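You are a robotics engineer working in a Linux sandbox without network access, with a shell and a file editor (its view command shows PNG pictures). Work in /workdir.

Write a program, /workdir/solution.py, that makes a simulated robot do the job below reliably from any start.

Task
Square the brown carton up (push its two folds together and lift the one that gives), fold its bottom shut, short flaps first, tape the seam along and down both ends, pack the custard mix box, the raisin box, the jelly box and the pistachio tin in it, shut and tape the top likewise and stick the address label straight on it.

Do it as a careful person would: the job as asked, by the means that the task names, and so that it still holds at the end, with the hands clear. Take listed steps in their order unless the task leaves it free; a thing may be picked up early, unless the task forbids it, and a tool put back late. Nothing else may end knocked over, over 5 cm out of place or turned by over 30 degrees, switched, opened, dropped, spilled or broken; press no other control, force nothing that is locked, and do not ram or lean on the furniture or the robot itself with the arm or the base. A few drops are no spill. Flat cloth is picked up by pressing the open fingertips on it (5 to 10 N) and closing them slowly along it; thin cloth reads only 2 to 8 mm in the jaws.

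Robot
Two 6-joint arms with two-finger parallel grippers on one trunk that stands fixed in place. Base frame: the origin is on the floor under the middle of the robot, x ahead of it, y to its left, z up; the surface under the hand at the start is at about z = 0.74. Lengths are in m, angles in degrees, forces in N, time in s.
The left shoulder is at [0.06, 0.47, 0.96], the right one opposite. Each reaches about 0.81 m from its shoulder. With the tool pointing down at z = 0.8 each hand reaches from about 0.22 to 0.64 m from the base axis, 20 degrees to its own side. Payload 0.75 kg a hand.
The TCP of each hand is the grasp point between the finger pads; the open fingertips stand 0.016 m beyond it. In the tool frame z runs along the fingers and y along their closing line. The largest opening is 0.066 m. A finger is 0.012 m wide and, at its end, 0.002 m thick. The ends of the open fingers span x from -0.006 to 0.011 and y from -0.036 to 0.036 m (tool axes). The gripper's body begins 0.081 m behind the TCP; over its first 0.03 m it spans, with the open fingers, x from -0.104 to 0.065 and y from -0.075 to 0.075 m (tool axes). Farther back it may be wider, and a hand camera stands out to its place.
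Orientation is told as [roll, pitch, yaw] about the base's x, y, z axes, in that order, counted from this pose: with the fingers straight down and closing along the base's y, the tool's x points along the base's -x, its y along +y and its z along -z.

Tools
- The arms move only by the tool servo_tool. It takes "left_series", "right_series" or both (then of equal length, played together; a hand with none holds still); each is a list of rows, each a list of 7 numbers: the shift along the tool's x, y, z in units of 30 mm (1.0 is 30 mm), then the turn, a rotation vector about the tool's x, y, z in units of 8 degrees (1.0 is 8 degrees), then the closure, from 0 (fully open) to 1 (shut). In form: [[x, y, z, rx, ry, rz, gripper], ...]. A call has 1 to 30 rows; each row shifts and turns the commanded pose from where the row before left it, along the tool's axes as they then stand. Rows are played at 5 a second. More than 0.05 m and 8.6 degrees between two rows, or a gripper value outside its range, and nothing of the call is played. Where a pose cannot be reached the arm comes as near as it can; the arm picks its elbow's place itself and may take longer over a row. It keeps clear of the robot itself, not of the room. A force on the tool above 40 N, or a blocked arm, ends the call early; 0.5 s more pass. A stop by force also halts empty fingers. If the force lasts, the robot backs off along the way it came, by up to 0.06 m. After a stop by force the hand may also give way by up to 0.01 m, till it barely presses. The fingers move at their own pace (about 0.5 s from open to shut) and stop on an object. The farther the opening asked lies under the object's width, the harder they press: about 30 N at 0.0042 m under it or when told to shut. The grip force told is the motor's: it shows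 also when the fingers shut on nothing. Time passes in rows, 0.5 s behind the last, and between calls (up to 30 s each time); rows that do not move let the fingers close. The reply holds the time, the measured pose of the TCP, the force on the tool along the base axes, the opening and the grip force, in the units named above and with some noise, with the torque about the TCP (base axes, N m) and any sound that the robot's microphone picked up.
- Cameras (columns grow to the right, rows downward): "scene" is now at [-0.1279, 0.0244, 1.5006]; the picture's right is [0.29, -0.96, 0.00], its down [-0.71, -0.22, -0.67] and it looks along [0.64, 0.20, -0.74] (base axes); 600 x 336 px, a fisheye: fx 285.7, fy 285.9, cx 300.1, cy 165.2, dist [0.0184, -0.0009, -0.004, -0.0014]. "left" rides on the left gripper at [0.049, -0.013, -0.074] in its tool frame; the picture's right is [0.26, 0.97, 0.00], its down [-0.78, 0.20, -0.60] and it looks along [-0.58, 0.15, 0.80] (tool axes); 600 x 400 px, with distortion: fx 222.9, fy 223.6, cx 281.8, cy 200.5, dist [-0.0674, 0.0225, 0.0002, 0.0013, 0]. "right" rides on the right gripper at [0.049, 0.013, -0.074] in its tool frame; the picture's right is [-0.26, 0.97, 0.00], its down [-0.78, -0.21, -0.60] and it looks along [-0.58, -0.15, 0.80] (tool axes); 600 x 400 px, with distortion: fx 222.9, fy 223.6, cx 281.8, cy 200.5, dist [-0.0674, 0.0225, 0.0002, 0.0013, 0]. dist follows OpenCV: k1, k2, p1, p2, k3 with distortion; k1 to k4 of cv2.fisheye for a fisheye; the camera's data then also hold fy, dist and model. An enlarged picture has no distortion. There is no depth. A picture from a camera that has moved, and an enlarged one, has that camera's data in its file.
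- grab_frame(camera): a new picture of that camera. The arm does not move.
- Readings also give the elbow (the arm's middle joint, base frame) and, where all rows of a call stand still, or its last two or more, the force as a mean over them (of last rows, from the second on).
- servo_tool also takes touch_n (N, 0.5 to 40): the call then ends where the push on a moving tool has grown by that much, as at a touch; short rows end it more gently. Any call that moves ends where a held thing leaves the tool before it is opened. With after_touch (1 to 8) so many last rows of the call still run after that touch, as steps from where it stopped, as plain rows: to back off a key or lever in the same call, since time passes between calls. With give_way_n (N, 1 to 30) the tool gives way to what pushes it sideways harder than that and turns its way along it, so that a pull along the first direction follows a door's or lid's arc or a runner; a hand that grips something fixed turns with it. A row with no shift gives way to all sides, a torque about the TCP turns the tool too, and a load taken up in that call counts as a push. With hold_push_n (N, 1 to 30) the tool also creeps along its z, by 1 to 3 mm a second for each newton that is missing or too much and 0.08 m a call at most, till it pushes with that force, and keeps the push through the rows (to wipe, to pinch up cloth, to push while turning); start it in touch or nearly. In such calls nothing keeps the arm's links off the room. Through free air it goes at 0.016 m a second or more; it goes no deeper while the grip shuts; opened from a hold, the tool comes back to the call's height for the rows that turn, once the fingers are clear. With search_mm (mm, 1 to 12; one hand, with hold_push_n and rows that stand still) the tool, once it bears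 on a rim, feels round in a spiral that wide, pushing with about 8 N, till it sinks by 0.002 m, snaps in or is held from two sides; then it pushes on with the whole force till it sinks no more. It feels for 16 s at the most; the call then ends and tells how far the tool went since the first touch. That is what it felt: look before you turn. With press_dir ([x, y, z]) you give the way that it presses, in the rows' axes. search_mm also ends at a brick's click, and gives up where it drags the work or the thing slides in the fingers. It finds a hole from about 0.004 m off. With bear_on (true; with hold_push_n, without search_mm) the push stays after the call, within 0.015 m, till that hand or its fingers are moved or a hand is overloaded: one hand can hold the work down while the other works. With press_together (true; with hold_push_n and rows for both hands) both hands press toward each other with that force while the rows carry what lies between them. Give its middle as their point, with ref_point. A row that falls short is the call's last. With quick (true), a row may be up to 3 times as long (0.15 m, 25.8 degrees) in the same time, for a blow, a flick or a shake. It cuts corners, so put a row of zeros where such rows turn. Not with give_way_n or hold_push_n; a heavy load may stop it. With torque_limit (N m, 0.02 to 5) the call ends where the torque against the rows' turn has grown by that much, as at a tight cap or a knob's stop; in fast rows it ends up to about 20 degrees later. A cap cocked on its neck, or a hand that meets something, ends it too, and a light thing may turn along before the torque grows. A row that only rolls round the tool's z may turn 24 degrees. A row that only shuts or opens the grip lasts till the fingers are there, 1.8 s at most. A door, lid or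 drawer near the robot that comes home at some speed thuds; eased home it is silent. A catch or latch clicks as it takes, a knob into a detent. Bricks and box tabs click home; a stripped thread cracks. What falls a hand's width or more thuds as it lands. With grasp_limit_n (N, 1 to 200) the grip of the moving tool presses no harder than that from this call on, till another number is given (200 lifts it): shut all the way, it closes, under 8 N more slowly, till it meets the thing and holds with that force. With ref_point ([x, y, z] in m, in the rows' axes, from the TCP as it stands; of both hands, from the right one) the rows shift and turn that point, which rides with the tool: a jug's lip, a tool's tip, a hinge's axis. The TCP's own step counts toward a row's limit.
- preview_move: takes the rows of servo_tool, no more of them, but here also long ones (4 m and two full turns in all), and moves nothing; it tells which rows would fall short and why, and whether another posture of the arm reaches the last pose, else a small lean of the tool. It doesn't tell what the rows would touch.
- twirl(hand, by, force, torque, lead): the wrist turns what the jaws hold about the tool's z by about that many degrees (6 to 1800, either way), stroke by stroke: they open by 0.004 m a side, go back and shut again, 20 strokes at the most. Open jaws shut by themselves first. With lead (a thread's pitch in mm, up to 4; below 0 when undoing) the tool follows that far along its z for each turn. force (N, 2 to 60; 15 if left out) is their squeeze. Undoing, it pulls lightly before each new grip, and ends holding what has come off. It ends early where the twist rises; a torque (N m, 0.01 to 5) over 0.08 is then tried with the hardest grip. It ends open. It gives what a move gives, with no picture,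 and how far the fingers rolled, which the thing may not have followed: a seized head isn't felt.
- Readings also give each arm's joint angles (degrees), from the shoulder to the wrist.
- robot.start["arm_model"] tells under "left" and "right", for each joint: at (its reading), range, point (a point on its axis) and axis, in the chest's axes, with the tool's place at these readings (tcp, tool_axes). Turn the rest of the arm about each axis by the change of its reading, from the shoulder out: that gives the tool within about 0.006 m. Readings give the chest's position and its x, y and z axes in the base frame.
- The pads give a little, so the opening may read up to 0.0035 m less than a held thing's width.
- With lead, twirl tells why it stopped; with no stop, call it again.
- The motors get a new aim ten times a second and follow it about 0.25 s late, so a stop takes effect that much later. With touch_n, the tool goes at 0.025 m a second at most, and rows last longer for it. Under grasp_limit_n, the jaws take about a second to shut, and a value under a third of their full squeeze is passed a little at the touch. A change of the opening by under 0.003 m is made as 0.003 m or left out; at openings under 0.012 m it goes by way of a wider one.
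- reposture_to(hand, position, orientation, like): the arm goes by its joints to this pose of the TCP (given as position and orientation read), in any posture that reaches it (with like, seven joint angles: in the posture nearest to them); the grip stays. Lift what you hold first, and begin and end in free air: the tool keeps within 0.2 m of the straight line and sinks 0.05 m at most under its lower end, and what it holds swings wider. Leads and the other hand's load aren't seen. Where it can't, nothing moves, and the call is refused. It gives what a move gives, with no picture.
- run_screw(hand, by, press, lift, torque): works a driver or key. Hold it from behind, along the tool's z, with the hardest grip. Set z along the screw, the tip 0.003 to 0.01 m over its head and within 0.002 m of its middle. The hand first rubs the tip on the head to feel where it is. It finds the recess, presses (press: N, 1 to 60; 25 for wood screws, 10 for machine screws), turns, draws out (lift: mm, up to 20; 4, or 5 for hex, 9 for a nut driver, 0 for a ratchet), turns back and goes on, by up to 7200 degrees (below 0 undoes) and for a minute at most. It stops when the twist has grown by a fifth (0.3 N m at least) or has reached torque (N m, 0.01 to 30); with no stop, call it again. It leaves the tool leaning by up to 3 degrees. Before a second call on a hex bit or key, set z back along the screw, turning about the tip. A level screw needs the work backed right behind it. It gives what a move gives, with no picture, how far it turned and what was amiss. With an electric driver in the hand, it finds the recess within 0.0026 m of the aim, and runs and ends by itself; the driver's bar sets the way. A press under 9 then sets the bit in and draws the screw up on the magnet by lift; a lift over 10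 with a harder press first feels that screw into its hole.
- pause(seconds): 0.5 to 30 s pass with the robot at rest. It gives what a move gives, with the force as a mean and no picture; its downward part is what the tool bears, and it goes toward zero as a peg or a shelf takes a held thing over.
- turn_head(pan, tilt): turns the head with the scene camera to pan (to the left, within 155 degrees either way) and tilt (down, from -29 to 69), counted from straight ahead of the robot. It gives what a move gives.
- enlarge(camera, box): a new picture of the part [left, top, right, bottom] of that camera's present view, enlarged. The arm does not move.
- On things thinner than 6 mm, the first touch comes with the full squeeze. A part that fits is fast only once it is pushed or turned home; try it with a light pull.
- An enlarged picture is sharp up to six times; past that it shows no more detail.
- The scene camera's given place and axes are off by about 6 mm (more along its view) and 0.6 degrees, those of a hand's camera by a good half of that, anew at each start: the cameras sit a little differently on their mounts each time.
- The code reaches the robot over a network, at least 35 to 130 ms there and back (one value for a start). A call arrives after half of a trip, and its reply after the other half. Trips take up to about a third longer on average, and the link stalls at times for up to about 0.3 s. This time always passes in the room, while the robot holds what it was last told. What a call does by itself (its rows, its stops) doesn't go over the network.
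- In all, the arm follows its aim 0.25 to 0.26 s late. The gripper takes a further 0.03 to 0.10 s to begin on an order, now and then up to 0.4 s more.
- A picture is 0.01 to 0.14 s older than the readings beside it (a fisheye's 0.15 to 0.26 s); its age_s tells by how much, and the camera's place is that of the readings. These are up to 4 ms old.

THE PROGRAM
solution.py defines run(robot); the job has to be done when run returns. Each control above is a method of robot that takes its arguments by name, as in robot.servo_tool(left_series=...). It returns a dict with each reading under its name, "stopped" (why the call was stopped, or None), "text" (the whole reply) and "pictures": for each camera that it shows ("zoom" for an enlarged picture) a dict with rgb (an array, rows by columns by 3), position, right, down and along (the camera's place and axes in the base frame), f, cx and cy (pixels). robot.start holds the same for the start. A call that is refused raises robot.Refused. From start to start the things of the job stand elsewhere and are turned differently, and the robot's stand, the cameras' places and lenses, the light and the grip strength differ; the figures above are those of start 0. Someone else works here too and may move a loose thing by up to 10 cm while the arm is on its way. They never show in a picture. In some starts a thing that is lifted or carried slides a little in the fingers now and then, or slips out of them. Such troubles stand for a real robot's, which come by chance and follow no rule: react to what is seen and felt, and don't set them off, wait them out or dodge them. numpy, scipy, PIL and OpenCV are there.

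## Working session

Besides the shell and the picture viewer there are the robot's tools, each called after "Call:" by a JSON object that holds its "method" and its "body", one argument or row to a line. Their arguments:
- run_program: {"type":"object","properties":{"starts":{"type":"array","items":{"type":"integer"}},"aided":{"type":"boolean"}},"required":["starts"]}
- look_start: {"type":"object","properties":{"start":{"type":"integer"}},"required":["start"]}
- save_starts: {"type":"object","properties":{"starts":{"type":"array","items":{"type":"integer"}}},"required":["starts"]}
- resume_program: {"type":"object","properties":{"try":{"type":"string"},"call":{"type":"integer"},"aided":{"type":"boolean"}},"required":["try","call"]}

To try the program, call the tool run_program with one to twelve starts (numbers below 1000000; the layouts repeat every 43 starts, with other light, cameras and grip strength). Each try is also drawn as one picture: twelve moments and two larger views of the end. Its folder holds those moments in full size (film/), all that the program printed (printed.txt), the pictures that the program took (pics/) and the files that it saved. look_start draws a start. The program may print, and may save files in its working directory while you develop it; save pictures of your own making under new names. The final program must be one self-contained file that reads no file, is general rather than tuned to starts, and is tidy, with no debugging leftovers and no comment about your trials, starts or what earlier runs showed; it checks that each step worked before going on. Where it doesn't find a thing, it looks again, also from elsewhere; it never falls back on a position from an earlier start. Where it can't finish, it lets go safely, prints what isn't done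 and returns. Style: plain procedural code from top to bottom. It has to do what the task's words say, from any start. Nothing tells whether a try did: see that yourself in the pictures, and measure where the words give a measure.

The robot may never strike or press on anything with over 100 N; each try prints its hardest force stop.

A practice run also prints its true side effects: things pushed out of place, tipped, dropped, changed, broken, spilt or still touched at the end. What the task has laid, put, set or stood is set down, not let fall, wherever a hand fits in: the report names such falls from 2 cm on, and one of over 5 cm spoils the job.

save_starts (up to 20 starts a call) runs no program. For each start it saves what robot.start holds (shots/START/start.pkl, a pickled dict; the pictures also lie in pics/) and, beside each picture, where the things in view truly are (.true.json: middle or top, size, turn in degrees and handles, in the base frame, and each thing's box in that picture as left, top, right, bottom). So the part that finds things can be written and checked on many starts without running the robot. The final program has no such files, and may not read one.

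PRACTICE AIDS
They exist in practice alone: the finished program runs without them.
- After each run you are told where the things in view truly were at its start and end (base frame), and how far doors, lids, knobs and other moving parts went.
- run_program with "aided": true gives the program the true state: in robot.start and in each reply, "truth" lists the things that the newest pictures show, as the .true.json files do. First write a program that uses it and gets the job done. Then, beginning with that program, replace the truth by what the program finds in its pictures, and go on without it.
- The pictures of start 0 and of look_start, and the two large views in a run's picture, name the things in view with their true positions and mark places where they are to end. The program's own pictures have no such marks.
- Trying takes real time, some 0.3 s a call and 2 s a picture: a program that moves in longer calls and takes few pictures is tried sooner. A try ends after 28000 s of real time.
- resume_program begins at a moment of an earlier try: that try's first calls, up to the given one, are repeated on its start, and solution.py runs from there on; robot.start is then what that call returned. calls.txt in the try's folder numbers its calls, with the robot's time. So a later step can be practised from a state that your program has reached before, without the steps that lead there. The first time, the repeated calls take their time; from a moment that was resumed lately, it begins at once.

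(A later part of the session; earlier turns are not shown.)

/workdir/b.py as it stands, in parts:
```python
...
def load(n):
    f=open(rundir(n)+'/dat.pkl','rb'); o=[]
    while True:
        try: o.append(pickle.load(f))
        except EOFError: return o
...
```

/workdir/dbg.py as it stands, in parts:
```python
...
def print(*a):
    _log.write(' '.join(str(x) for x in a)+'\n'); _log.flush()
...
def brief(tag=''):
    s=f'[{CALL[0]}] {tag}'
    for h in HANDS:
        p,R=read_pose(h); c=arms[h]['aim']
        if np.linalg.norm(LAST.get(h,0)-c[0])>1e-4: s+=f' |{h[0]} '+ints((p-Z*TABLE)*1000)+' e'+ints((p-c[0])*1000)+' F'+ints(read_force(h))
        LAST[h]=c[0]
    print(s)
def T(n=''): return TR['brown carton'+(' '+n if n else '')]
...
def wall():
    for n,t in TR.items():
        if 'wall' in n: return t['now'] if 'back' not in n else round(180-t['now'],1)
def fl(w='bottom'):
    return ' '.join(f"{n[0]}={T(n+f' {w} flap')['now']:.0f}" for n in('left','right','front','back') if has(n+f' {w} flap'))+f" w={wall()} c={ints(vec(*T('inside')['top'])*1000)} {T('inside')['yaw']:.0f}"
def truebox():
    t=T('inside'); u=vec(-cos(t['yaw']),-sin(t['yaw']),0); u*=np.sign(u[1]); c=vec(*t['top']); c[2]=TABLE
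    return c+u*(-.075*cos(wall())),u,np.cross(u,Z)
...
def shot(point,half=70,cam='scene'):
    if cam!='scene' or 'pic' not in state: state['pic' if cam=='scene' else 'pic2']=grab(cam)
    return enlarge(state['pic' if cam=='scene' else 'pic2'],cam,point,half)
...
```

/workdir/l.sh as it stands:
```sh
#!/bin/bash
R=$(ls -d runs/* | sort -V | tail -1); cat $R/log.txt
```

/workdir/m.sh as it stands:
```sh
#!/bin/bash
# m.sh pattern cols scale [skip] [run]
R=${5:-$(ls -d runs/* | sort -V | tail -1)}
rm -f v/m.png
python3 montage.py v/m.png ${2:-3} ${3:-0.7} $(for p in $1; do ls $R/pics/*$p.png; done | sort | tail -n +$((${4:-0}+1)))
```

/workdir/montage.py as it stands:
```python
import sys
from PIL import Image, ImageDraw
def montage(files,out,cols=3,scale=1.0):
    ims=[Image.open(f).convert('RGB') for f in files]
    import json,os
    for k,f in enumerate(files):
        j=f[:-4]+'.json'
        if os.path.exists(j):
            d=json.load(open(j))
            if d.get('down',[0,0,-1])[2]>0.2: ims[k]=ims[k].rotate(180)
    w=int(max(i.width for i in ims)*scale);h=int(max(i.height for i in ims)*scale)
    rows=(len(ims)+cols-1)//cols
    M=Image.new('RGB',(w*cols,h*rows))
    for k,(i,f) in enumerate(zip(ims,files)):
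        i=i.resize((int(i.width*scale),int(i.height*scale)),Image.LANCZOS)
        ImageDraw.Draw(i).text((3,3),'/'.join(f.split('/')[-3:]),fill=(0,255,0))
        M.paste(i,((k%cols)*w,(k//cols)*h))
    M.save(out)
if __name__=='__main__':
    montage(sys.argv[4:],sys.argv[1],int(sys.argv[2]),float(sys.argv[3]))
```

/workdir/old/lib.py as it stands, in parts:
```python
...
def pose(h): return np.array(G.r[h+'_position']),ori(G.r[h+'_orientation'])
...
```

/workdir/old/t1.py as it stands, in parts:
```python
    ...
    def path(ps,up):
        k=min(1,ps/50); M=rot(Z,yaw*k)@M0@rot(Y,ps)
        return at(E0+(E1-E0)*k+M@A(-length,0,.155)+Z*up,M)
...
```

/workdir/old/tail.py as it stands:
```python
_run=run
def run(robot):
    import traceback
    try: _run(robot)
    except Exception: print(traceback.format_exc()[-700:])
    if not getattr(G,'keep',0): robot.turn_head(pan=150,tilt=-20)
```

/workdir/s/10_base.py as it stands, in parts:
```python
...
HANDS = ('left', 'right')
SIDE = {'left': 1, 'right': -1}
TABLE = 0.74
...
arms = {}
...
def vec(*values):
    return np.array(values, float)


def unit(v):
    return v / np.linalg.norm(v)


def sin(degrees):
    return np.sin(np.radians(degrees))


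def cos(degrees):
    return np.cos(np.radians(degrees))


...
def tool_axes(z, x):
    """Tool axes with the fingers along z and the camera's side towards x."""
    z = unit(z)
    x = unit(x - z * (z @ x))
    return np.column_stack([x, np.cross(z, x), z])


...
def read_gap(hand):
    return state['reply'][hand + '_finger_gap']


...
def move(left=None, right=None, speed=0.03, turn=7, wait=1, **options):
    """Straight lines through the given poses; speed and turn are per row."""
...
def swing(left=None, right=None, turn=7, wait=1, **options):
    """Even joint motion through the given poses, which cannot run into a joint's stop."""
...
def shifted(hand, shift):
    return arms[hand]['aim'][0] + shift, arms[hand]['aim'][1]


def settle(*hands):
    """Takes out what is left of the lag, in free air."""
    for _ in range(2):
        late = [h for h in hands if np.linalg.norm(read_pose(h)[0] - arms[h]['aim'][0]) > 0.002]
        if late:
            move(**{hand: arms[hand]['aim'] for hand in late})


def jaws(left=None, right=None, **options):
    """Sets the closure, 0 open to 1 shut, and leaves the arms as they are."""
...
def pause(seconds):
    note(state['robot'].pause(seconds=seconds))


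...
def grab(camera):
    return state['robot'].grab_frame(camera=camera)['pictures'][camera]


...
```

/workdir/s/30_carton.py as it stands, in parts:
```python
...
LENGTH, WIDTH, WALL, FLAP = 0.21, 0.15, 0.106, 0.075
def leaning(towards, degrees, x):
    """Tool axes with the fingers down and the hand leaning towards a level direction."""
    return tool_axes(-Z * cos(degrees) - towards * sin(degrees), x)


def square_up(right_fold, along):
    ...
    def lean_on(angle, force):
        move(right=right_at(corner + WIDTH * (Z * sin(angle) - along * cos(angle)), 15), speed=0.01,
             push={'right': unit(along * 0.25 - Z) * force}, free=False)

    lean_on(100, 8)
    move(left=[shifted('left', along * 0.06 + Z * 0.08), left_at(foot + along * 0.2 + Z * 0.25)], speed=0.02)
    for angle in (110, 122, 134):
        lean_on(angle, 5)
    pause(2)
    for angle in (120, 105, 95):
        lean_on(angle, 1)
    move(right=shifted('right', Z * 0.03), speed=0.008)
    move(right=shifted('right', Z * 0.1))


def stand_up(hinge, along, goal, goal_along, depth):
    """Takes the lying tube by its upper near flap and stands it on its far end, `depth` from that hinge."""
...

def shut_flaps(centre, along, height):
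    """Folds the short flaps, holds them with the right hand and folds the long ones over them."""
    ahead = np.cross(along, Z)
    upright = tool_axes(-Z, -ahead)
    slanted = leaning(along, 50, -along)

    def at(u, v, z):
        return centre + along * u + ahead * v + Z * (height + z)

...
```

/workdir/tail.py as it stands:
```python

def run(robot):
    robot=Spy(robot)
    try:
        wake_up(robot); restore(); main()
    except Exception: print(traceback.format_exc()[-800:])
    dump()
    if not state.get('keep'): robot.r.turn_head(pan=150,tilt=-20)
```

Call:
{"method": "run_program", "body": {
  "starts": [19],
  "aided": true
}}

```text
start 19: the program ran to its end; ended at 108 s after 65 calls; force stops 0; side effects: kit carton back is still touched; kit carton right bottom is still touched; kit carton front bottom is still touched; picture: runs/031_start19/film.png
truly, at the start (base frame, m): brown carton middle [0.397, -0.025, 0.742], turned -90.0 degrees; custard mix box middle [0.288, 0.195, 0.771], turned -87.0 degrees; brown carton inside top [0.35, -0.025, 0.818], turned -90.0 degrees; raisin box middle [0.398, 0.19, 0.765], turned -87.0 degrees; jelly box middle [0.398, 0.31, 0.764], turned -3.0 degrees; pistachio tin middle [0.288, 0.32, 0.771], turned -90.0 degrees; address label middle [0.572, 0.2, 0.815], turned -90.0 degrees; brown carton left bottom flap middle [0.31, 0.005, 0.748], turned to 0.0 degrees (shut 90.0, open 0.0); brown carton front bottom flap middle [0.306, -0.025, 0.742], turned to 0.0 degrees (shut 90.0, open 0.0); brown carton left wall middle [0.397, 0.005, 0.748], turned to 2.0 degrees (shut 90.0, open 0.0); brown carton back bottom flap middle [0.306, -0.175, 0.751], turned to 0.0 degrees (shut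 90.0, open 0.0); brown carton back wall middle [0.397, -0.175, 0.751], turned to 178.0 degrees (shut 90.0, open 0.0); brown carton left top flap middle [0.485, 0.005, 0.748], turned to 0.0 degrees (shut 90.0, open 0.0); brown carton front top flap middle [0.489, -0.025, 0.742], turned to 0.0 degrees (shut 90.0, open 0.0); brown carton back top flap middle [0.489, -0.175, 0.751], turned to 0.0 degrees (shut 90.0, open 0.0); goods board middle [0.348, 0.25, 0.745], turned -90.0 degrees
truly, at the end (base frame, m): brown carton middle [0.337, -0.211, 0.867], turned -7.0 degrees; custard mix box middle [0.288, 0.195, 0.771], turned -87.0 degrees; brown carton inside top [0.346, -0.138, 0.919], turned -7.0 degrees; raisin box middle [0.398, 0.19, 0.765], turned -87.0 degrees; jelly box middle [0.398, 0.31, 0.764], turned -3.0 degrees; pistachio tin middle [0.288, 0.32, 0.771], turned -90.0 degrees; address label middle [0.572, 0.2, 0.815], turned -90.0 degrees; brown carton back bottom flap middle [0.363, -0.059, 0.967], turned to -9.8 degrees (shut 90.0, open 0.0); brown carton right bottom flap middle [0.418, -0.145, 0.925], turned to 83.1 degrees (shut 90.0, open 0.0); brown carton back wall middle [0.363, -0.06, 0.876], turned to 93.2 degrees (shut 90.0, open 0.0); brown carton front bottom flap middle [0.335, -0.224, 0.957], turned to -11.9 degrees (shut 90.0, open 0.0); brown carton right wall middle [0.456, -0.148, 0.871], turned to 86.8 degrees (shut 90.0, open 0.0); brown carton left bottom flap middle [0.243, -0.128, 0.959], turned to -0.0 degrees (shut 90.0, open 0.0); brown carton left wall middle [0.244, -0.123, 0.872], turned to 86.8 degrees (shut 90.0, open 0.0); brown carton back top flap middle [0.363, -0.055, 0.785], turned to -0.3 degrees (shut 90.0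, open 0.0); brown carton front top flap middle [0.338, -0.2, 0.777], turned to 10.0 degrees (shut 90.0, open 0.0)
truly, parts that move: brown carton left bottom flap turns from 90 (shut) to 0 (open) degrees: 0 at the start, -1.9 to 15.7 on the way, -0 at the end; brown carton front bottom flap turns from 90 (shut) to 0 (open) degrees: 0 at the start, -11.9 to 0.7 on the way, -11.9 at the end; brown carton left wall turns from 90 (shut) to 0 (open) degrees: 2 at the start, 2 to 135 on the way, 86.8 at the end; brown carton back bottom flap turns from 90 (shut) to 0 (open) degrees: 0 at the start, -19.7 to 0.8 on the way, -9.8 at the end; brown carton back wall turns from 90 (shut) to 0 (open) degrees: 178 at the start, 45 to 178 on the way, 93.2 at the end; brown carton left top flap turns from 90 (shut) to 0 (open) degrees: 0 at the start, -2.4 to 0 on the way, -1.5 at the end; brown carton front top flap turns from 90 (shut) to 0 (open) degrees: 0 at the start, 0 to 10 on the way, 10 at the end; brown carton back top flap turns from 90 (shut) to 0 (open) degrees: 0 at the start, -3.2 to 0 on the way, -0.3 at the end
```

```bash
cd /workdir && ./l.sh; python3 - <<'E'
import sys; sys.path.insert(0,'/workdir')
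import b as B
print([(n,t['brown carton left wall']['now']) for n,a,r,t,k in B.load(31) if 20<n<38])
E
```

```text
[26] squared 86.7 |l 397,160,254 e0,0,4 F1,-1,-1 |r 397,-240,282 e0,-3,-1 F0,0,-2
[31] pinch 0.0031 |r 323,-148,162 e1,3,4 F-1,-1,6
[36] stood l=-0 r=0 f=0 b=-2 w=83.9 c=351,-129,916 -92 |r 432,-161,287 e1,-1,-1 F-5,-5,-3
[40] l=-0 r=0 f=0 b=-2 w=83.9 c=351,-129,916 -92 |l 355,-2,226 e-1,0,0 F5,-5,-2 |r 347,-226,226 e-1,1,0 F0,1,2
[41] l=16 r=12 f=0 b=-2 w=82.5 c=353,-123,916 -91 |l 366,-36,227 e12,11,1 F-3,9,0 |r 354,-201,224 e5,-9,-2 F-3,-8,-1
[42] l=6 r=6 f=-4 b=-4 w=35.7 c=332,-49,916 -67 |l 351,-61,223 e8,6,7 F-4,9,4 |r 362,-177,220 e3,-4,-1 F-4,-7,0
[43] l=3 r=2 f=-1 b=-5 w=33.4 c=313,-67,916 -31 |l 335,-69,199 e12,5,8 F3,1,6 |r 380,-158,212 e0,0,1 F-6,-5,1
[44] l=2 r=2 f=-1 b=-10 w=30.6 c=310,-65,916 -25 |l 333,-71,189 e10,3,14 F1,5,10 |r 385,-150,204 e5,-4,5 F-3,-7,4
[45] l=2 r=2 f=-1 b=-14 w=28.9 c=310,-61,916 -23 |r 388,-144,194 e8,-6,5 F-4,-10,5
[46] l=1 r=1 f=-1 b=-1 w=35.1 c=312,-86,916 -3 |r 380,-138,177 e-1,0,0 F0,-1,3
[49] l=-2 r=1 f=0 b=1 w=56.1 c=273,-103,923 11 |l 243,-60,239 e-1,3,-2 F-3,4,-1
[50] 0 l=-1 r=1 f=1 b=1 w=48.0 c=283,-98,923 8 |l 273,-64,237 e-1,1,1 F-3,5,0
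[51] 20 l=-1 r=1 f=1 b=1 w=43.6 c=291,-91,922 3 |l 292,-64,236 e-1,1,2 F-3,5,0
[52] 40 l=-0 r=1 f=1 b=1 w=39.6 c=300,-88,917 0 |l 309,-65,229 e-1,0,4 F-2,5,0
[53] 60 l=-1 r=1 f=1 b=1 w=37.6 c=307,-86,916 -2 |l 321,-67,217 e-1,-1,6 F-3,4,3
[54] 75 l=-1 r=1 f=1 b=1 w=37.3 c=313,-85,916 -3 |l 327,-67,204 e0,-1,5 F0,0,3
[55] 90 l=-1 r=1 f=1 b=1 w=37.0 c=315,-85,916 -3 |l 330,-68,191 e1,-1,7 F-1,1,6
[57] l=-1 r=1 f=1 b=1 w=54.8 c=345,-119,916 -5 |r 458,-170,256 e-1,1,15 F2,1,14
[58] 0 l=-0 r=22 f=1 b=-10 w=59.9 c=344,-133,917 -5 |r 434,-171,251 e3,-1,15 F3,2,21
[59] 20 l=-0 r=38 f=1 b=-15 w=66.8 c=343,-140,917 -5 |r 416,-171,239 e3,-2,5 F3,1,15
[60] 40 l=-0 r=52 f=1 b=-16 w=75.0 c=343,-142,919 -5 |r 400,-175,227 e4,-6,1 F3,-1,13
[61] 60 l=-0 r=65 f=-2 b=-16 w=80.8 c=343,-142,920 -5 |r 390,-177,213 e6,-8,1 F1,-3,13
[62] 75 l=-0 r=74 f=-6 b=-20 w=82.9 c=343,-141,919 -5 |r 384,-176,201 e6,-8,3 F-3,-6,22
[63] 90 l=-0 r=82 f=-11 b=-13 w=86.3 c=345,-138,919 -7 |r 380,-177,191 e4,-9,7 F-6,-10,29
[(21, 135.0), (22, 120.6), (23, 106.3), (24, 95.9), (25, 86.7), (26, 86.7), (27, 86.7), (28, 86.7), (29, 86.7), (30, 86.7), (31, 86.1), (32, 84.4), (33, 84.0), (34, 83.9), (35, 83.9), (36, 83.9), (37, 83.9)]
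```

```bash
cd /workdir && python3 - <<'E'
s=open('s/30_carton.py').read()
s=s.replace("    pause(2)\n    for angle in (120, 105, 95):","    pause(10)\n    for angle in (120, 105, 97):")
i=s.index('def shut_flaps')
s=s[:i]+'''def crease_short_flaps(centre, along, height, deepest):
    """Both fingertips bend the short flaps in together, so that their pushes cancel."""
    def tips(angle, radius, out=0.0):
        return {hand: (centre + along * SIDE[hand] * (LENGTH / 2 + 0.004 * cos(angle) - radius * sin(angle) + out)
                       + Z * (height - 0.004 + 0.002 * sin(angle) + radius * cos(angle)),
                       leaning(along * SIDE[hand], 25 + 7 * SIDE[hand], -along * SIDE[hand])) for hand in HANDS}

    def through(stations, **options):
        poses = [tips(*station) for station in stations]
        move(*[[pose[hand] for pose in poses] for hand in HANDS], **options)

    arms['left']['grip'] = arms['right']['grip'] = 1.0
    swing(**tips(0, 0.13, 0.03))
    through([(0, 0.066, 0.03)], speed=0.015)
    settle(*HANDS)
    for st in [(0, 0.066), (15, 0.066), (30, 0.066), (45, 0.066), (60, 0.064), (75, 0.062), (90, 0.06), (105, 0.058), (deepest, 0.056)]:
        through([st], speed=0.006, free=False, push={h: (-along * SIDE[h] * cos(st[0]) - Z * sin(st[0])) * 3 * (st[0] > 0) for h in HANDS})
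        brief(f'{st[0]} {fl()}')
    for wait in (3, 6, 20):
        pause(wait)
        brief(fl())
        through([(90, 0.055), (45, 0.075)], speed=0.008)
        brief(f'after {wait} {fl()}')
        if wait < 20:
            through([(90, 0.055), (deepest, 0.056)], speed=0.008, free=False, push={h: (-along * SIDE[h] * cos(st[0]) - Z * sin(st[0])) * 3 for h in HANDS})
    through([(0, 0.13)])


'''+s[i:]
open('s/30_carton.py','w').write(s)
E
cat > x/a.py <<'E'
def main():
    along=Y; corner=vec(.397,.08-.12-.21,TABLE+.004)
    def lean_on(angle, force):
        move(right=(corner + WIDTH * (Z * sin(angle) - along * cos(angle)),leaning(-along,15,-X)), speed=0.01, push={'right': unit(along * 0.25 - Z) * force}, free=False)
    pause(8)
    for angle in (120, 105, 97): lean_on(angle, 1)
    move(right=shifted('right', Z * 0.03), speed=0.008)
    move(right=shifted('right', Z * 0.1))
    brief(f'squared {wall()}'); grab('scene')
    b=T('back bottom flap'); u=unit(vec(*b['axis'])*vec(1,1,0)); u*=np.sign(u[1])
    stand_up(vec(*b['pivot']),u,vec(.35,-.16,TABLE),Y,.181)
    grab('scene'); brief('stood '+fl())
    c,u,ax=truebox(); crease_short_flaps(c,u,.181,128)
E
./b.py a 31 21 && python3 dry.py 31 36
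```

```text
resume 031_start19 21
dry ok
```

Call:
{"method": "resume_program", "body": {
  "try": "031_start19",
  "call": 21,
  "aided": true
}}

```text
start 19: the program ran to its end; ended at 146 s after 37 calls; force stops 0; side effects: none; picture: runs/032_start19/film.png
truly, at the start (base frame, m): brown carton middle [0.397, -0.025, 0.742], turned -90.0 degrees; custard mix box middle [0.288, 0.195, 0.771], turned -87.0 degrees; brown carton inside top [0.35, -0.025, 0.818], turned -90.0 degrees; raisin box middle [0.398, 0.19, 0.765], turned -87.0 degrees; jelly box middle [0.398, 0.31, 0.764], turned -3.0 degrees; pistachio tin middle [0.288, 0.32, 0.771], turned -90.0 degrees; address label middle [0.572, 0.2, 0.815], turned -90.0 degrees; brown carton left bottom flap middle [0.31, 0.005, 0.748], turned to 0.0 degrees (shut 90.0, open 0.0); brown carton front bottom flap middle [0.306, -0.025, 0.742], turned to 0.0 degrees (shut 90.0, open 0.0); brown carton left wall middle [0.397, 0.005, 0.748], turned to 2.0 degrees (shut 90.0, open 0.0); brown carton back bottom flap middle [0.306, -0.175, 0.751], turned to 0.0 degrees (shut 90.0, open 0.0); brown carton back wall middle [0.397, -0.175, 0.751], turned to 178.0 degrees (shut 90.0, open 0.0); brown carton left top flap middle [0.485, 0.005, 0.748], turned to 0.0 degrees (shut 90.0, open 0.0); brown carton front top flap middle [0.489, -0.025, 0.742], turned to 0.0 degrees (shut 90.0, open 0.0); brown carton back top flap middle [0.489, -0.175, 0.751], turned to 0.0 degrees (shut 90.0, open 0.0); goods board middle [0.348, 0.25, 0.745], turned -90.0 degrees
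truly, at the end (base frame, m): brown carton middle [0.272, -0.14, 0.869], turned -92.0 degrees; custard mix box middle [0.288, 0.195, 0.771], turned -87.0 degrees; brown carton inside top [0.349, -0.143, 0.916], turned -92.0 degrees; raisin box middle [0.398, 0.19, 0.765], turned -87.0 degrees; jelly box middle [0.398, 0.31, 0.764], turned -3.0 degrees; pistachio tin middle [0.288, 0.32, 0.771], turned -90.0 degrees; address label middle [0.572, 0.2, 0.815], turned -90.0 degrees; brown carton right bottom flap middle [0.347, -0.212, 0.925], turned to 79.5 degrees (shut 90.0, open 0.0); brown carton left bottom flap middle [0.351, -0.073, 0.927], turned to 77.0 degrees (shut 90.0, open 0.0); brown carton back bottom flap middle [0.427, -0.146, 0.96], turned to -1.5 degrees (shut 90.0, open 0.0); brown carton front bottom flap middle [0.271, -0.14, 0.96], turned to -1.3 degrees (shut 90.0, open 0.0); brown carton right wall middle [0.346, -0.25, 0.869], turned to 89.8 degrees (shut 90.0, open 0.0); brown carton left wall middle [0.353, -0.036, 0.869], turned to 89.8 degrees (shut 90.0, open 0.0); brown carton back wall middle [0.426, -0.146, 0.869], turned to 90.2 degrees (shut 90.0, open 0.0); brown carton left top flap middle [0.353, -0.036, 0.782], turned to -0.0 degrees (shut 90.0, open 0.0); brown carton back top flap middle [0.426, -0.146, 0.778], turned to 0.2 degrees (shut 90.0, open 0.0)
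truly, parts that move: brown carton left bottom flap turns from 90 (shut) to 0 (open) degrees: 0 at the start, 0 to 127.6 on the way, 77 at the end; brown carton front bottom flap turns from 90 (shut) to 0 (open) degrees: 0 at the start, -1.4 to 0.3 on the way, -1.3 at the end; brown carton left wall turns from 90 (shut) to 0 (open) degrees: 2 at the start, 2 to 135 on the way, 89.8 at the end; brown carton back bottom flap turns from 90 (shut) to 0 (open) degrees: 0 at the start, -7.7 to 0 on the way, -1.5 at the end; brown carton back wall turns from 90 (shut) to 0 (open) degrees: 178 at the start, 45 to 178 on the way, 90.2 at the end; brown carton left top flap turns from 90 (shut) to 0 (open) degrees: 0 at the start, 0 to 0 on the way, -0 at the end; brown carton front top flap turns from 90 (shut) to 0 (open) degrees: 0 at the start, 0 to 2.1 on the way, 1.7 at the end; brown carton back top flap turns from 90 (shut) to 0 (open) degrees: 0 at the start, -0.9 to 0.2 on the way, 0.2 at the end
```

```bash
cd /workdir && ./l.sh; sed -n '19,24p' runs/032*/calls.txt | cut -c1-100
```

```text
[6] squared 92.3 |l 397,160,255 e0,0,5 F0,-1,-1 |r 397,-236,282 e0,-4,-1 F0,1,-3
[11] pinch 0.0031 |r 323,-133,163 e1,3,4 F-1,-2,6
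[16] stood l=-0 r=0 f=0 b=-2 w=88.8 c=350,-142,916 -91 |r 431,-161,287 e1,-1,-1 F-5,-4,-2
[19] 0 l=4 r=6 f=0 b=-2 w=88.8 c=350,-141,916 -91 |l 356,-31,243 e4,3,0 F-4,6,0 |r 351,-256,242 e3,-3,-1 F-4,-3,-2
[20] 15 l=18 r=20 f=0 b=-2 w=88.8 c=350,-141,916 -91 |l 356,-49,241 e4,3,0 F-4,9,0 |r 350,-238,241 e2,-2,-1 F-3,-6,1
[21] 30 l=32 r=34 f=0 b=-2 w=88.8 c=350,-141,916 -91 |l 356,-65,234 e4,3,-1 F-4,9,0 |r 351,-222,234 e2,-3,-1 F-3,-5,1
[22] 45 l=46 r=48 f=0 b=-2 w=88.9 c=350,-141,916 -92 |l 355,-79,223 e4,4,-2 F-3,8,2 |r 351,-208,223 e2,-3,-2 F-3,-5,1
[23] 60 l=61 r=61 f=0 b=-2 w=89.0 c=350,-141,916 -92 |l 354,-90,209 e3,2,-2 F-2,6,4 |r 351,-197,211 e2,-2,0 F2,-2,3
[24] 75 l=76 r=76 f=0 b=-2 w=89.2 c=348,-141,916 -92 |l 353,-96,195 e2,1,0 F1,-2,6 |r 349,-189,194 e0,0,-1 F1,-1,5
[25] 90 l=85 r=91 f=0 b=-1 w=89.5 c=350,-142,916 -92 |l 354,-97,185 e4,2,6 F-2,3,11 |r 350,-188,178 e1,1,-1 F2,0,5
[26] 105 l=87 r=105 f=-1 b=-2 w=90.2 c=351,-144,916 -92 |l 358,-97,183 e8,-2,19 F2,-2,17 |r 349,-191,164 e0,1,0 F2,1,5
[27] 128 l=122 r=128 f=-1 b=-1 w=90.0 c=348,-143,916 -91 |l 350,-84,152 e-1,1,8 F1,-4,5 |r 347,-201,143 e-2,1,-1 F0,1,4
[28] l=123 r=128 f=-1 b=-1 w=90.0 c=348,-143,916 -91
[29] after 3 l=70 r=74 f=-1 b=-2 w=90.0 c=349,-143,916 -92 |l 353,-87,226 e2,1,-6 F1,-1,-3 |r 348,-199,233 e-1,-1,2 F2,1,-1
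[31] l=127 r=130 f=-1 b=-2 w=90.0 c=349,-143,916 -92 |l 351,-83,146 e0,2,2 F-2,-1,4 |r 346,-202,141 e-3,-1,-3 F1,1,3
[32] after 6 l=76 r=78 f=-1 b=-2 w=90.0 c=349,-143,916 -92 |l 351,-89,230 e0,0,-1 F1,-1,-2 |r 349,-200,230 e0,-1,-1 F1,0,-4
[34] l=128 r=132 f=-1 b=-2 w=89.8 c=349,-143,916 -92 |l 350,-83,146 e-1,2,2 F0,-1,5 |r 346,-203,139 e-3,-1,-5 F0,2,2
[35] after 20 l=77 r=80 f=-1 b=-2 w=89.8 c=349,-143,916 -92 |l 351,-88,233 e0,1,2 F1,-1,-2 |r 348,-198,232 e-1,0,1 F2,2,-1
19 32.0 s servo_tool
20 33.6 s servo_tool
21 36.2 s pause
22 44.9 s pause
23 46.5 s servo_tool
24 48.0 s servo_tool
```

```bash
cd /workdir && cat > x/a.py <<'E'
def longs(centre,along,height,angles,tag=''):
    ahead=np.cross(along,Z)
    def tips(angle,radius,out=0.0,du=0.):
        return {h:(centre-ahead*SIDE[h]*(WIDTH/2+.002+.008*cos(angle)-radius*sin(angle)+out)+along*SIDE[h]*du+Z*(height+.002*sin(angle)+radius*cos(angle)),
                   leaning(along*SIDE[h],40,-along*SIDE[h])) for h in HANDS}
    swing(**tips(0,.13,.03,.03)); move(**tips(0,.064,.02),speed=.015); settle(*HANDS)
    for a in angles:
        move(**tips(a,.064-.009*a/90),speed=.005,free=False,wait=2,push={h:(ahead*SIDE[h]*cos(a)-Z*sin(a))*4*(a>0) for h in HANDS}); brief(f'{a} {fl()}')
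        if a==30: shot(centre+Z*height)
    shot(centre+Z*height)
    return tips
def main():
    grab('scene'); c,u,ax=truebox()
    longs(c,u,.181,(0,10,20,30,40,50,60,75,90))
E
./b.py a 32 36 && python3 dry.py
```

```text
resume 032_start19 57
12 {'l': '59 41 54 24 51 139', 'r': '31 7 109 45 49 96'}  GAP((0.024), 'cam', 'cam')
13 {'l': '59 43 54 25 50 137', 'r': '31 8 112 46 47 94'}  GAP((0.019), 'cam', 'cam')
14 {'l': '60 44 56 26 48 136', 'r': '31 9 113 48 45 91'}  GAP((0.02), 'cam', 'cam')
dry ok
```

Call:
{"method": "resume_program", "body": {
  "try": "032_start19",
  "call": 57,
  "aided": true
}}

```text
start 19: the program ran to its end; ended at 168 s after 18 calls; force stops 2, the hardest at 43 N; side effects: kit carton back bottom is still touched; kit carton front bottom is still touched; picture: runs/033_start19/film.png
truly, at the start (base frame, m): brown carton middle [0.397, -0.025, 0.742], turned -90.0 degrees; custard mix box middle [0.288, 0.195, 0.771], turned -87.0 degrees; brown carton inside top [0.35, -0.025, 0.818], turned -90.0 degrees; raisin box middle [0.398, 0.19, 0.765], turned -87.0 degrees; jelly box middle [0.398, 0.31, 0.764], turned -3.0 degrees; pistachio tin middle [0.288, 0.32, 0.771], turned -90.0 degrees; address label middle [0.572, 0.2, 0.815], turned -90.0 degrees; brown carton left bottom flap middle [0.31, 0.005, 0.748], turned to 0.0 degrees (shut 90.0, open 0.0); brown carton front bottom flap middle [0.306, -0.025, 0.742], turned to 0.0 degrees (shut 90.0, open 0.0); brown carton left wall middle [0.397, 0.005, 0.748], turned to 2.0 degrees (shut 90.0, open 0.0); brown carton back bottom flap middle [0.306, -0.175, 0.751], turned to 0.0 degrees (shut 90.0, open 0.0); brown carton back wall middle [0.397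, -0.175, 0.751], turned to 178.0 degrees (shut 90.0, open 0.0); brown carton left top flap middle [0.485, 0.005, 0.748], turned to 0.0 degrees (shut 90.0, open 0.0); brown carton front top flap middle [0.489, -0.025, 0.742], turned to 0.0 degrees (shut 90.0, open 0.0); brown carton back top flap middle [0.489, -0.175, 0.751], turned to 0.0 degrees (shut 90.0, open 0.0); goods board middle [0.348, 0.25, 0.745], turned -90.0 degrees
truly, at the end (base frame, m): brown carton middle [0.266, -0.166, 0.869], turned -87.0 degrees; custard mix box middle [0.288, 0.195, 0.771], turned -87.0 degrees; raisin box middle [0.398, 0.19, 0.765], turned -87.0 degrees; jelly box middle [0.398, 0.31, 0.764], turned -3.0 degrees; pistachio tin middle [0.288, 0.32, 0.771], turned -90.0 degrees; address label middle [0.572, 0.2, 0.815], turned -90.0 degrees; brown carton front bottom flap middle [0.275, -0.165, 0.959], turned to 14.0 degrees (shut 90.0, open 0.0); brown carton back bottom flap middle [0.411, -0.156, 0.959], turned to 12.1 degrees (shut 90.0, open 0.0); brown carton left bottom flap middle [0.339, -0.091, 0.926], turned to 78.5 degrees (shut 90.0, open 0.0); brown carton right bottom flap middle [0.346, -0.23, 0.925], turned to 80.0 degrees (shut 90.0, open 0.0); brown carton back wall middle [0.419, -0.156, 0.869], turned to 89.7 degrees (shut 90.0, open 0.0); brown carton left wall middle [0.337, -0.054, 0.869], turned to 90.3 degrees (shut 90.0, open 0.0); brown carton right wall middle [0.349, -0.267, 0.869], turned to 90.3 degrees (shut 90.0, open 0.0); brown carton front top flap middle [0.265, -0.166, 0.778], turned to -0.8 degrees (shut 90.0, open 0.0); brown carton back top flap middle [0.416, -0.156, 0.778], turned to 5.2 degrees (shut 90.0, open 0.0); brown carton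 left top flap middle [0.336, -0.054, 0.782], turned to -0.0 degrees (shut 90.0, open 0.0)
truly, parts that move: brown carton left bottom flap turns from 90 (shut) to 0 (open) degrees: 0 at the start, 0 to 127.6 on the way, 78.5 at the end; brown carton front bottom flap turns from 90 (shut) to 0 (open) degrees: 0 at the start, -1.4 to 16.7 on the way, 14 at the end; brown carton left wall turns from 90 (shut) to 0 (open) degrees: 2 at the start, 2 to 135 on the way, 90.3 at the end; brown carton back bottom flap turns from 90 (shut) to 0 (open) degrees: 0 at the start, -7.7 to 16.6 on the way, 12.1 at the end; brown carton back wall turns from 90 (shut) to 0 (open) degrees: 178 at the start, 45 to 178 on the way, 89.7 at the end; brown carton left top flap turns from 90 (shut) to 0 (open) degrees: 0 at the start, 0 to 0 on the way, -0 at the end; brown carton front top flap turns from 90 (shut) to 0 (open) degrees: 0 at the start, -1.3 to 3 on the way, -0.8 at the end; brown carton back top flap turns from 90 (shut) to 0 (open) degrees: 0 at the start, -0.9 to 5.7 on the way, 5.2 at the end
```

```bash
cd /workdir && ./l.sh
```

```text
[6] 0 l=77 r=80 f=0 b=1 w=89.8 c=349,-143,916 -92 |l 261,-140,248 e-3,0,3 F-4,7,-1 |r 436,-147,245 e2,0,0 F6,2,0
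[7] 10 l=77 r=80 f=10 b=11 w=90.0 c=349,-144,916 -92 |l 275,-142,247 e0,-1,4 F-5,1,2 |r 421,-147,245 e-2,-1,1 F8,1,2
[8] 20 l=77 r=80 f=13 b=13 w=89.9 c=347,-146,916 -92 |l 277,-144,247 e-9,-3,7 F-9,9,3 |r 417,-150,244 e5,-4,4 F13,2,4
[9] 30 l=78 r=79 f=13 b=14 w=89.9 c=345,-150,916 -92 |l 275,-148,247 e-21,-6,12 F-10,11,8 |r 414,-154,244 e12,-9,9 F15,0,7
[12] 40 l=78 r=80 f=15 b=14 w=90.0 c=345,-150,916 -92 |l 274,-153,246 e-31,-11,18 F-12,9,13 |r 412,-156,245 e18,-11,16 F14,-1,11
[13] 50 l=79 r=80 f=16 b=15 w=89.9 c=345,-150,916 -92 |l 273,-156,246 e-39,-14,26 F-16,15,16 |r 410,-157,244 e24,-12,24 F16,1,17
[14] 60 l=80 r=80 f=17 b=17 w=89.9 c=345,-150,916 -92 |l 274,-159,246 e-44,-17,34 F-16,18,19 |r 409,-157,245 e29,-13,33 F14,-2,23
STOP 15 stopped in row 5 (right hand): the force on the tool passed its limit at 43 N (the readings are from after the
   R 15 {'stops so far': '1, the hardest at 43 N'}
[15] 75 l=80 r=80 f=16 b=14 w=90.0 c=345,-150,916 -92 |l 272,-162,247 e0,0,0 F0,-1,4 |r 415,-157,246 e0,0,0 F3,1,3
STOP 16 stopped in row 14 (right hand): the force on the tool passed its limit at 42 N (the readings are from after th
   R 16 {'stops so far': '2, the hardest at 43 N'}
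[16] 90 l=79 r=80 f=15 b=13 w=90.2 c=345,-150,916 -92 |l 273,-165,247 e0,0,0 F1,-2,5 |r 419,-157,247 e0,0,0 F-1,0,3
```

```bash
cd /workdir && cat > x/a.py <<'E'
def swallow(centre,along,height):
    ahead=np.cross(along,Z); t,rho=45,55
    def pose(h,v,z,back=0.):
        u,w=along*SIDE[h],ahead*SIDE[h]
        f=-u*sin(t)-Z*cos(t); c=w*cos(rho)+(u*cos(t)-Z*sin(t))*sin(rho)
        x=np.cross(c,f); x*=-np.sign(x@ahead)
        outer=centre+u*.004+w*(v-WIDTH/2)+Z*(height+z)
        return outer+c*.033-f*back,tool_axes(f,x)
    def both(*a): return {h:pose(h,*a) for h in HANDS}
    arms['left']['grip']=arms['right']['grip']=0.
    swing(**both(-.018,.06,.1)); move(**both(-.018,.055),speed=.015); settle(*HANDS); brief(fl())
    for v,z,b in ((-.012,.04,0),(-.003,.04,10),(.005,.04,20),(.013,.038,30),(.021,.036,38),(.028,.034,45),(.033,.031,50)):
        move(**both(v,z),speed=.005,free=False,wait=2,push={h:(ahead*SIDE[h]*cos(b)-Z*sin(b))*6*(b>0)-Z*2 for h in HANDS}); brief(f'{v} {z} {fl()}')
        if b in(0,30,50): shot(centre+Z*height)
    pause(5)
    move(**both(.0,.055),speed=.005); brief(fl())
    move(**both(0,.06,.1),speed=.015); brief(fl())
def longs(centre,along,height,angles,tag=''):
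    ahead=np.cross(along,Z)
    def tips(angle,radius,out=0.0,du=0.):
        return {h:(centre-ahead*SIDE[h]*(WIDTH/2+.002+.008*cos(angle)-radius*sin(angle)+out)+along*SIDE[h]*du+Z*(height+.002*sin(angle)+radius*cos(angle)),
                   leaning(along*SIDE[h],45,-ahead)) for h in HANDS}
    arms['left']['grip']=arms['right']['grip']=1.
    swing(**tips(20,.1,.03,.03)); move(**tips(20,.064,.02),speed=.015); settle(*HANDS)
    for a in angles:
        move(**tips(a,.064-.009*a/90),speed=.005,free=False,wait=2,push={h:(ahead*SIDE[h]*cos(a)-Z*sin(a))*4*(a>0) for h in HANDS}); brief(f'{a} {fl()}')
        if a-T('front bottom flap')['now']>25: break
    shot(centre+Z*height)
    return tips
def main():
    grab('scene'); c,u,ax=truebox()
    swallow(c,u,.181)
    grab('scene'); c,u,ax=truebox()
    longs(c,u,.181,(30,40,50,60,75,90))
E
./b.py a 32 36 && python3 dry.py
```

```text
resume 032_start19 57
dry ok
```

Call:
{"method": "resume_program", "body": {
  "try": "032_start19",
  "call": 57,
  "aided": true
}}

```text
start 19: the program ran to its end; ended at 186 s after 26 calls; force stops 0; side effects: kit carton front bottom is still touched; picture: runs/034_start19/film.png
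truly, at the start (base frame, m): brown carton middle [0.397, -0.025, 0.742], turned -90.0 degrees; custard mix box middle [0.288, 0.195, 0.771], turned -87.0 degrees; brown carton inside top [0.35, -0.025, 0.818], turned -90.0 degrees; raisin box middle [0.398, 0.19, 0.765], turned -87.0 degrees; jelly box middle [0.398, 0.31, 0.764], turned -3.0 degrees; pistachio tin middle [0.288, 0.32, 0.771], turned -90.0 degrees; address label middle [0.572, 0.2, 0.815], turned -90.0 degrees; brown carton left bottom flap middle [0.31, 0.005, 0.748], turned to 0.0 degrees (shut 90.0, open 0.0); brown carton front bottom flap middle [0.306, -0.025, 0.742], turned to 0.0 degrees (shut 90.0, open 0.0); brown carton left wall middle [0.397, 0.005, 0.748], turned to 2.0 degrees (shut 90.0, open 0.0); brown carton back bottom flap middle [0.306, -0.175, 0.751], turned to 0.0 degrees (shut 90.0, open 0.0); brown carton back wall middle [0.397, -0.175, 0.751], turned to 178.0 degrees (shut 90.0, open 0.0); brown carton left top flap middle [0.485, 0.005, 0.748], turned to 0.0 degrees (shut 90.0, open 0.0); brown carton front top flap middle [0.489, -0.025, 0.742], turned to 0.0 degrees (shut 90.0, open 0.0); brown carton back top flap middle [0.489, -0.175, 0.751], turned to 0.0 degrees (shut 90.0, open 0.0); goods board middle [0.348, 0.25, 0.745], turned -90.0 degrees
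truly, at the end (base frame, m): brown carton middle [0.36, -0.095, 0.869], turned -121.0 degrees; custard mix box middle [0.288, 0.195, 0.771], turned -87.0 degrees; brown carton inside top [0.425, -0.135, 0.916], turned -121.0 degrees; raisin box middle [0.398, 0.19, 0.765], turned -87.0 degrees; jelly box middle [0.398, 0.31, 0.764], turned -3.0 degrees; address label middle [0.572, 0.2, 0.815], turned -90.0 degrees; brown carton front bottom flap middle [0.369, -0.1, 0.959], turned to 16.1 degrees (shut 90.0, open 0.0); brown carton right bottom flap middle [0.39, -0.194, 0.922], turned to 84.7 degrees (shut 90.0, open 0.0); brown carton back bottom flap middle [0.476, -0.166, 0.956], turned to 27.1 degrees (shut 90.0, open 0.0); brown carton left bottom flap middle [0.46, -0.076, 0.923], turned to 83.1 degrees (shut 90.0, open 0.0); brown carton right wall middle [0.37, -0.227, 0.869], turned to 89.5 degrees (shut 90.0, open 0.0); brown carton back wall middle [0.491, -0.175, 0.869], turned to 90.5 degrees (shut 90.0, open 0.0); brown carton left wall middle [0.48, -0.044, 0.869], turned to 89.5 degrees (shut 90.0, open 0.0); brown carton front top flap middle [0.359, -0.094, 0.778], turned to -1.5 degrees (shut 90.0, open 0.0); brown carton right top flap middle [0.37, -0.227, 0.782], turned to -0.0 degrees (shut 90.0, open 0.0); brown carton back top flap middle [0.49, -0.175, 0.778], turned to 0.7 degrees (shut 90.0, open 0.0)
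truly, parts that move: brown carton left bottom flap turns from 90 (shut) to 0 (open) degrees: 0 at the start, 0 to 94 on the way, 83.1 at the end; brown carton front bottom flap turns from 90 (shut) to 0 (open) degrees: 0 at the start, -1.3 to 35.2 on the way, 16.1 at the end; brown carton left wall turns from 90 (shut) to 0 (open) degrees: 2 at the start, 2 to 91.2 on the way, 89.5 at the end; brown carton back bottom flap turns from 90 (shut) to 0 (open) degrees: 0 at the start, -1.5 to 51.9 on the way, 27.1 at the end; brown carton back wall turns from 90 (shut) to 0 (open) degrees: 178 at the start, 88.8 to 178 on the way, 90.5 at the end; brown carton left top flap turns from 90 (shut) to 0 (open) degrees: 0 at the start, 0 to 0 on the way, -0 at the end; brown carton front top flap turns from 90 (shut) to 0 (open) degrees: 0 at the start, -1.5 to 2.3 on the way, -1.5 at the end; brown carton back top flap turns from 90 (shut) to 0 (open) degrees: 0 at the start, -0.4 to 4.7 on the way, 0.7 at the end
```

```bash
cd /workdir && ./l.sh; ./m.sh _zoom 4 0.55
```

```text
[3] l=77 r=80 f=-1 b=-2 w=89.8 c=349,-143,916 -92 |l 277,-118,218 e1,-1,1 F-2,4,0 |r 422,-168,218 e0,1,1 F0,0,3
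[4] -0.012 0.04 l=88 r=84 f=-1 b=-2 w=89.7 c=350,-142,916 -92 |l 282,-117,205 e0,1,3 F0,0,8 |r 419,-168,207 e3,0,5 F0,-2,13
[7] -0.003 0.04 l=90 r=85 f=10 b=7 w=89.5 c=350,-141,916 -92 |l 298,-115,203 e7,3,1 F-5,1,4 |r 405,-169,204 e-2,-1,2 F6,-1,4
[8] 0.005 0.04 l=91 r=86 f=13 b=14 w=89.8 c=349,-142,916 -92 |l 300,-117,202 e1,1,0 F-9,7,4 |r 398,-169,203 e-1,-1,1 F11,2,3
[9] 0.013 0.038 l=91 r=88 f=15 b=21 w=90.2 c=349,-144,916 -92 |l 301,-120,201 e-6,-1,1 F-10,7,6 |r 392,-170,201 e1,-2,1 F12,1,4
[11] 0.021 0.036 l=92 r=91 f=18 b=33 w=90.8 c=348,-146,916 -92 |l 302,-123,200 e-12,-4,2 F-10,8,9 |r 383,-170,197 e0,-3,0 F11,3,2
[12] 0.028 0.034 l=93 r=94 f=20 b=40 w=91.2 c=348,-148,916 -92 |l 304,-125,199 e-17,-6,3 F-9,5,10 |r 378,-170,194 e2,-3,-2 F11,2,2
[13] 0.033 0.031 l=94 r=97 f=24 b=45 w=91.1 c=348,-149,916 -91 |l 306,-127,198 e-20,-8,5 F-9,5,11 |r 374,-171,192 e3,-4,-1 F11,2,3
[16] l=85 r=87 f=11 b=24 w=88.2 c=355,-139,916 -90 |l 292,-118,212 e-1,0,-5 F4,-7,0 |r 404,-169,216 e0,0,-1 F-3,0,0
[17] l=85 r=87 f=11 b=24 w=88.2 c=355,-139,916 -90 |l 295,-47,296 e-1,0,3 F4,-6,1 |r 402,-239,293 e1,0,1 F1,1,-3
[21] 30 l=82 r=85 f=16 b=26 w=89.2 c=360,-148,916 -95 |l 288,-146,239 e-13,-5,4 F-8,6,3 |r 417,-147,240 e9,-6,5 F12,1,3
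[22] 40 l=83 r=85 f=21 b=29 w=89.4 c=359,-150,916 -95 |l 293,-148,237 e-18,-7,9 F-9,3,8 |r 412,-148,238 e12,-7,10 F11,2,6
[23] 50 l=87 r=88 f=35 b=52 w=89.3 c=364,-148,916 -96 |l 312,-144,223 e-6,-3,2 F-6,3,5 |r 392,-141,227 e0,1,6 F5,0,4
[24] 60 l=83 r=85 f=16 b=27 w=89.5 c=425,-134,916 -121 |l 339,-134,206 e15,7,-6 F-3,4,1 |r 381,-138,216 e-4,3,4 F1,1,0
```

View /workdir/v/m.png

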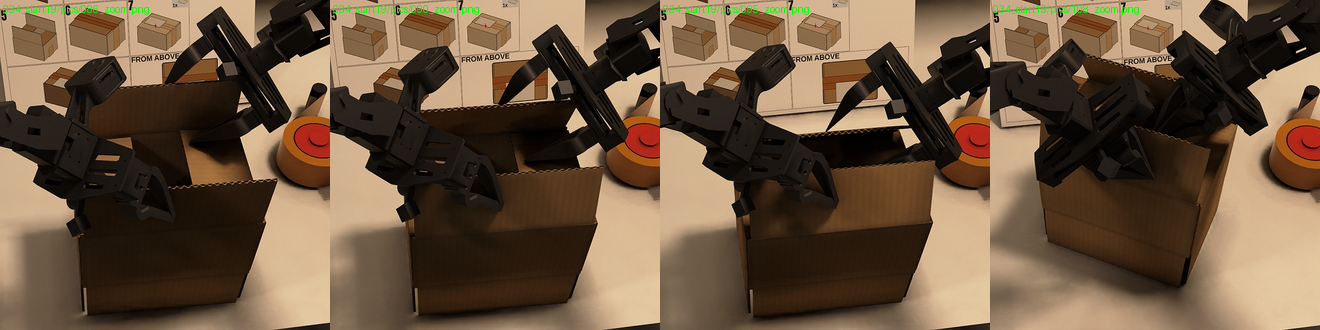

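```bash
cd /workdir && python3 - <<'E'
s=open('s/30_carton.py').read()
i=s.index('def crease_short_flaps')
s=s[:i]+'''def box_point(box, u, v, z):
    """A point by its place along the seam, across it and over the rim."""
    return box['centre'] + box['along'] * u + np.cross(box['along'], Z) * v + Z * (box['rim'] + z)


def fold_short_flaps(box):
    """Folds both short flaps in at once, and leaves the open right hand on the two of them."""
    along = box['along']
    ahead = np.cross(along, Z)

    def left(angle, radius, v=0.0, out=0.0):
        u = LENGTH / 2 + 0.005 * cos(angle) - radius * sin(angle) + out
        return box_point(box, u, v, radius * cos(angle) - 0.002), leaning(along, 58, -along)

    def right(angle, v=0.0, out=0.0, radius=0.068):
        u = 0.033 - LENGTH / 2 - 0.003 * cos(angle) + (radius + 0.003) * sin(angle) - out
        return box_point(box, u, v, radius * cos(angle) - 0.002), tool_axes(-Z, -ahead)

    arms['left']['grip'], arms['right']['grip'] = 1.0, 0.0
    swing(left(0, 0.13, out=0.03), right(0, out=0.025, radius=0.13))
    move(left(0, 0.06, out=0.02), right(0, out=0.02, radius=0.064), speed=0.015)
    settle(*HANDS)
    for left_angle, radius, right_angle, v in ((0, 0.06, 0, 0), (20, 0.06, 20, 0), (45, 0.056, 40, 0), (70, 0.05, 55, 0.015),
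                                               (97, 0.045, 70, 0.03), (97, 0.045, 94, 0.03)):
        force = 3.0 * (left_angle > 0)
        move(left(left_angle, radius, -v), right(right_angle, v), speed=0.006, free=False,
             push={'left': (-along * cos(left_angle) - Z * sin(left_angle)) * force * 1.2,
                   'right': (along * cos(right_angle) - Z * sin(right_angle)) * force})
        brief(f'{left_angle} {fl()}')
    move(left=[shifted('left', along * 0.01 + Z * 0.03), shifted('left', along * 0.09 + Z * 0.06)], speed=0.015)
    brief(fl())


def fold_long_flaps(box):
    """Turns the near flap over the short ones, folds the far one and leaves the open left hand on the seam."""
    along = box['along']
    ahead = np.cross(along, Z)

    def pinch(angle, back=0.0):
        up = Z * cos(angle) + ahead * sin(angle)
        fingers = -up * cos(55) - along * sin(55)
        return box_point(box, 0.055, -WIDTH / 2 - 0.002, 0) + up * 0.026 - fingers * back, tool_axes(fingers, up)

    def far(angle, radius, out=0.0):
        v = WIDTH / 2 + 0.002 + 0.011 * cos(angle) - radius * sin(angle) + out
        return box_point(box, -0.01, v, radius * cos(angle) + 0.002 * sin(angle)), tool_axes(-Z, -ahead)

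    def near(angle, radius, out=0.0):
        v = 0.033 - WIDTH / 2 - 0.002 - 0.003 * cos(angle) + radius * sin(angle) - out
        return box_point(box, 0.075, v, radius * cos(angle) + 0.002 * sin(angle)), leaning(along, 50, -along)

    arms['left']['grip'] = 0.0
    move(left=pinch(0, 0.09))
    move(left=pinch(0), speed=0.015)
    jaws(left=1)
    brief(f'pinch {read_gap("left")} {fl()}')
    for angle in (15, 30, 45, 65):
        move(left=pinch(angle), turn=4, free=False)
        brief(f'{angle} {fl()}')
    shot(box_point(box, 0, 0, 0))
    move(right=[shifted('right', Z * 0.1), far(0, 0.1, 0.025), far(0, 0.06, 0.02)], speed=0.02)
    brief(fl())
    for angle, radius in ((0, 0.06), (20, 0.06), (40, 0.057), (60, 0.052), (75, 0.05), (90, 0.048)):
        force = (-ahead * cos(angle) - Z * sin(angle)) * 4.5 * (angle > 0)
        move(arms['left']['aim'], far(angle, radius), speed=0.006, free=False,
             push={'left': -force * vec(0.7, 0.7, 0), 'right': force})
        brief(f'{angle} {fl()}')
    shot(box_point(box, 0, 0, 0))
    jaws(left=0.6)
    move(left=[pinch(55, 0.02), pinch(45, 0.09)], speed=0.015)
    brief(fl())
    arms['left']['grip'] = 0.0
    move(left=[near(25, 0.1, 0.03), near(25, 0.055, 0.02)], speed=0.02)
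    for angle, radius in ((35, 0.052), (55, 0.048), (75, 0.045), (90, 0.043)):
        move(left=near(angle, radius), speed=0.006, free=False, push={'left': (ahead * cos(angle) - Z * sin(angle)) * 5})
        brief(f'{angle} {fl()}')
    move(left=near(90, 0.043), free=False, push={'left': -Z * 12})
    pause(5)
    move(right=shifted('right', Z * 0.08), speed=0.015)
    brief(fl())
    shot(box_point(box, 0, 0, 0))
'''
open('s/30_carton.py','w').write(s)
s=open('dbg.py').read()
s+='''def tbox(rim):
    c,u,_=truebox(); return dict(centre=c,along=u,rim=rim)
'''
open('dbg.py','w').write(s)
E
cat > x/a.py <<'E'
def main():
    grab('scene'); box=tbox(.181)
    fold_short_flaps(box)
    shot(box_point(box,0,0,0)); box=tbox(.181)
    fold_long_flaps(box)
E
./b.py a 32 16 && V=1 python3 dry.py | awk 'NR%2==0 || /GAP|SING|LOW|JUMP|rror|dry/'
```

```text
resume 032_start19 37
3 {'l': '45 18 97 70 39 86', 'r': '38 2 98 0 78 39'} 
5 {'l': '50 24 89 67 37 92', 'r': '44 8 90 0 80 44'} 
7 {'l': '53 29 89 73 32 86', 'r': '45 16 85 0 78 46'} 
9 {'l': '54 30 92 80 30 78', 'r': '45 22 84 0 73 46'} 
13 {'l': '54 8 106 63 33 98'} 
15 {'l': '60 23 94 67 26 96'} 
17 {'l': '52 32 83 71 50 114'}  GAP((0.016), 'cam', 'rail')
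18 {'l': '49 37 78 76 60 122'}  GAP((0.016), 'cam', 'rail')
19 {'l': '47 45 72 83 71 133'}  GAP((0.017), 'cam', 'rail')
22 {'l': '47 45 72 83 71 133', 'r': '39 27 62 0 89 40'} 
24 {'l': '46 45 72 83 70 133', 'r': '43 21 75 0 83 43'} 
26 {'l': '46 45 72 83 71 133', 'r': '44 20 83 0 76 45'} 
29 {'l': '47 45 72 83 71 133'} 
31 {'l': '56 22 88 48 35 112'} 
33 {'l': '51 28 84 50 37 107'} 
35 {'l': '51 30 85 55 35 102'} 
38 {'r': '44 17 73 0 88 45'} 
dry ok
```

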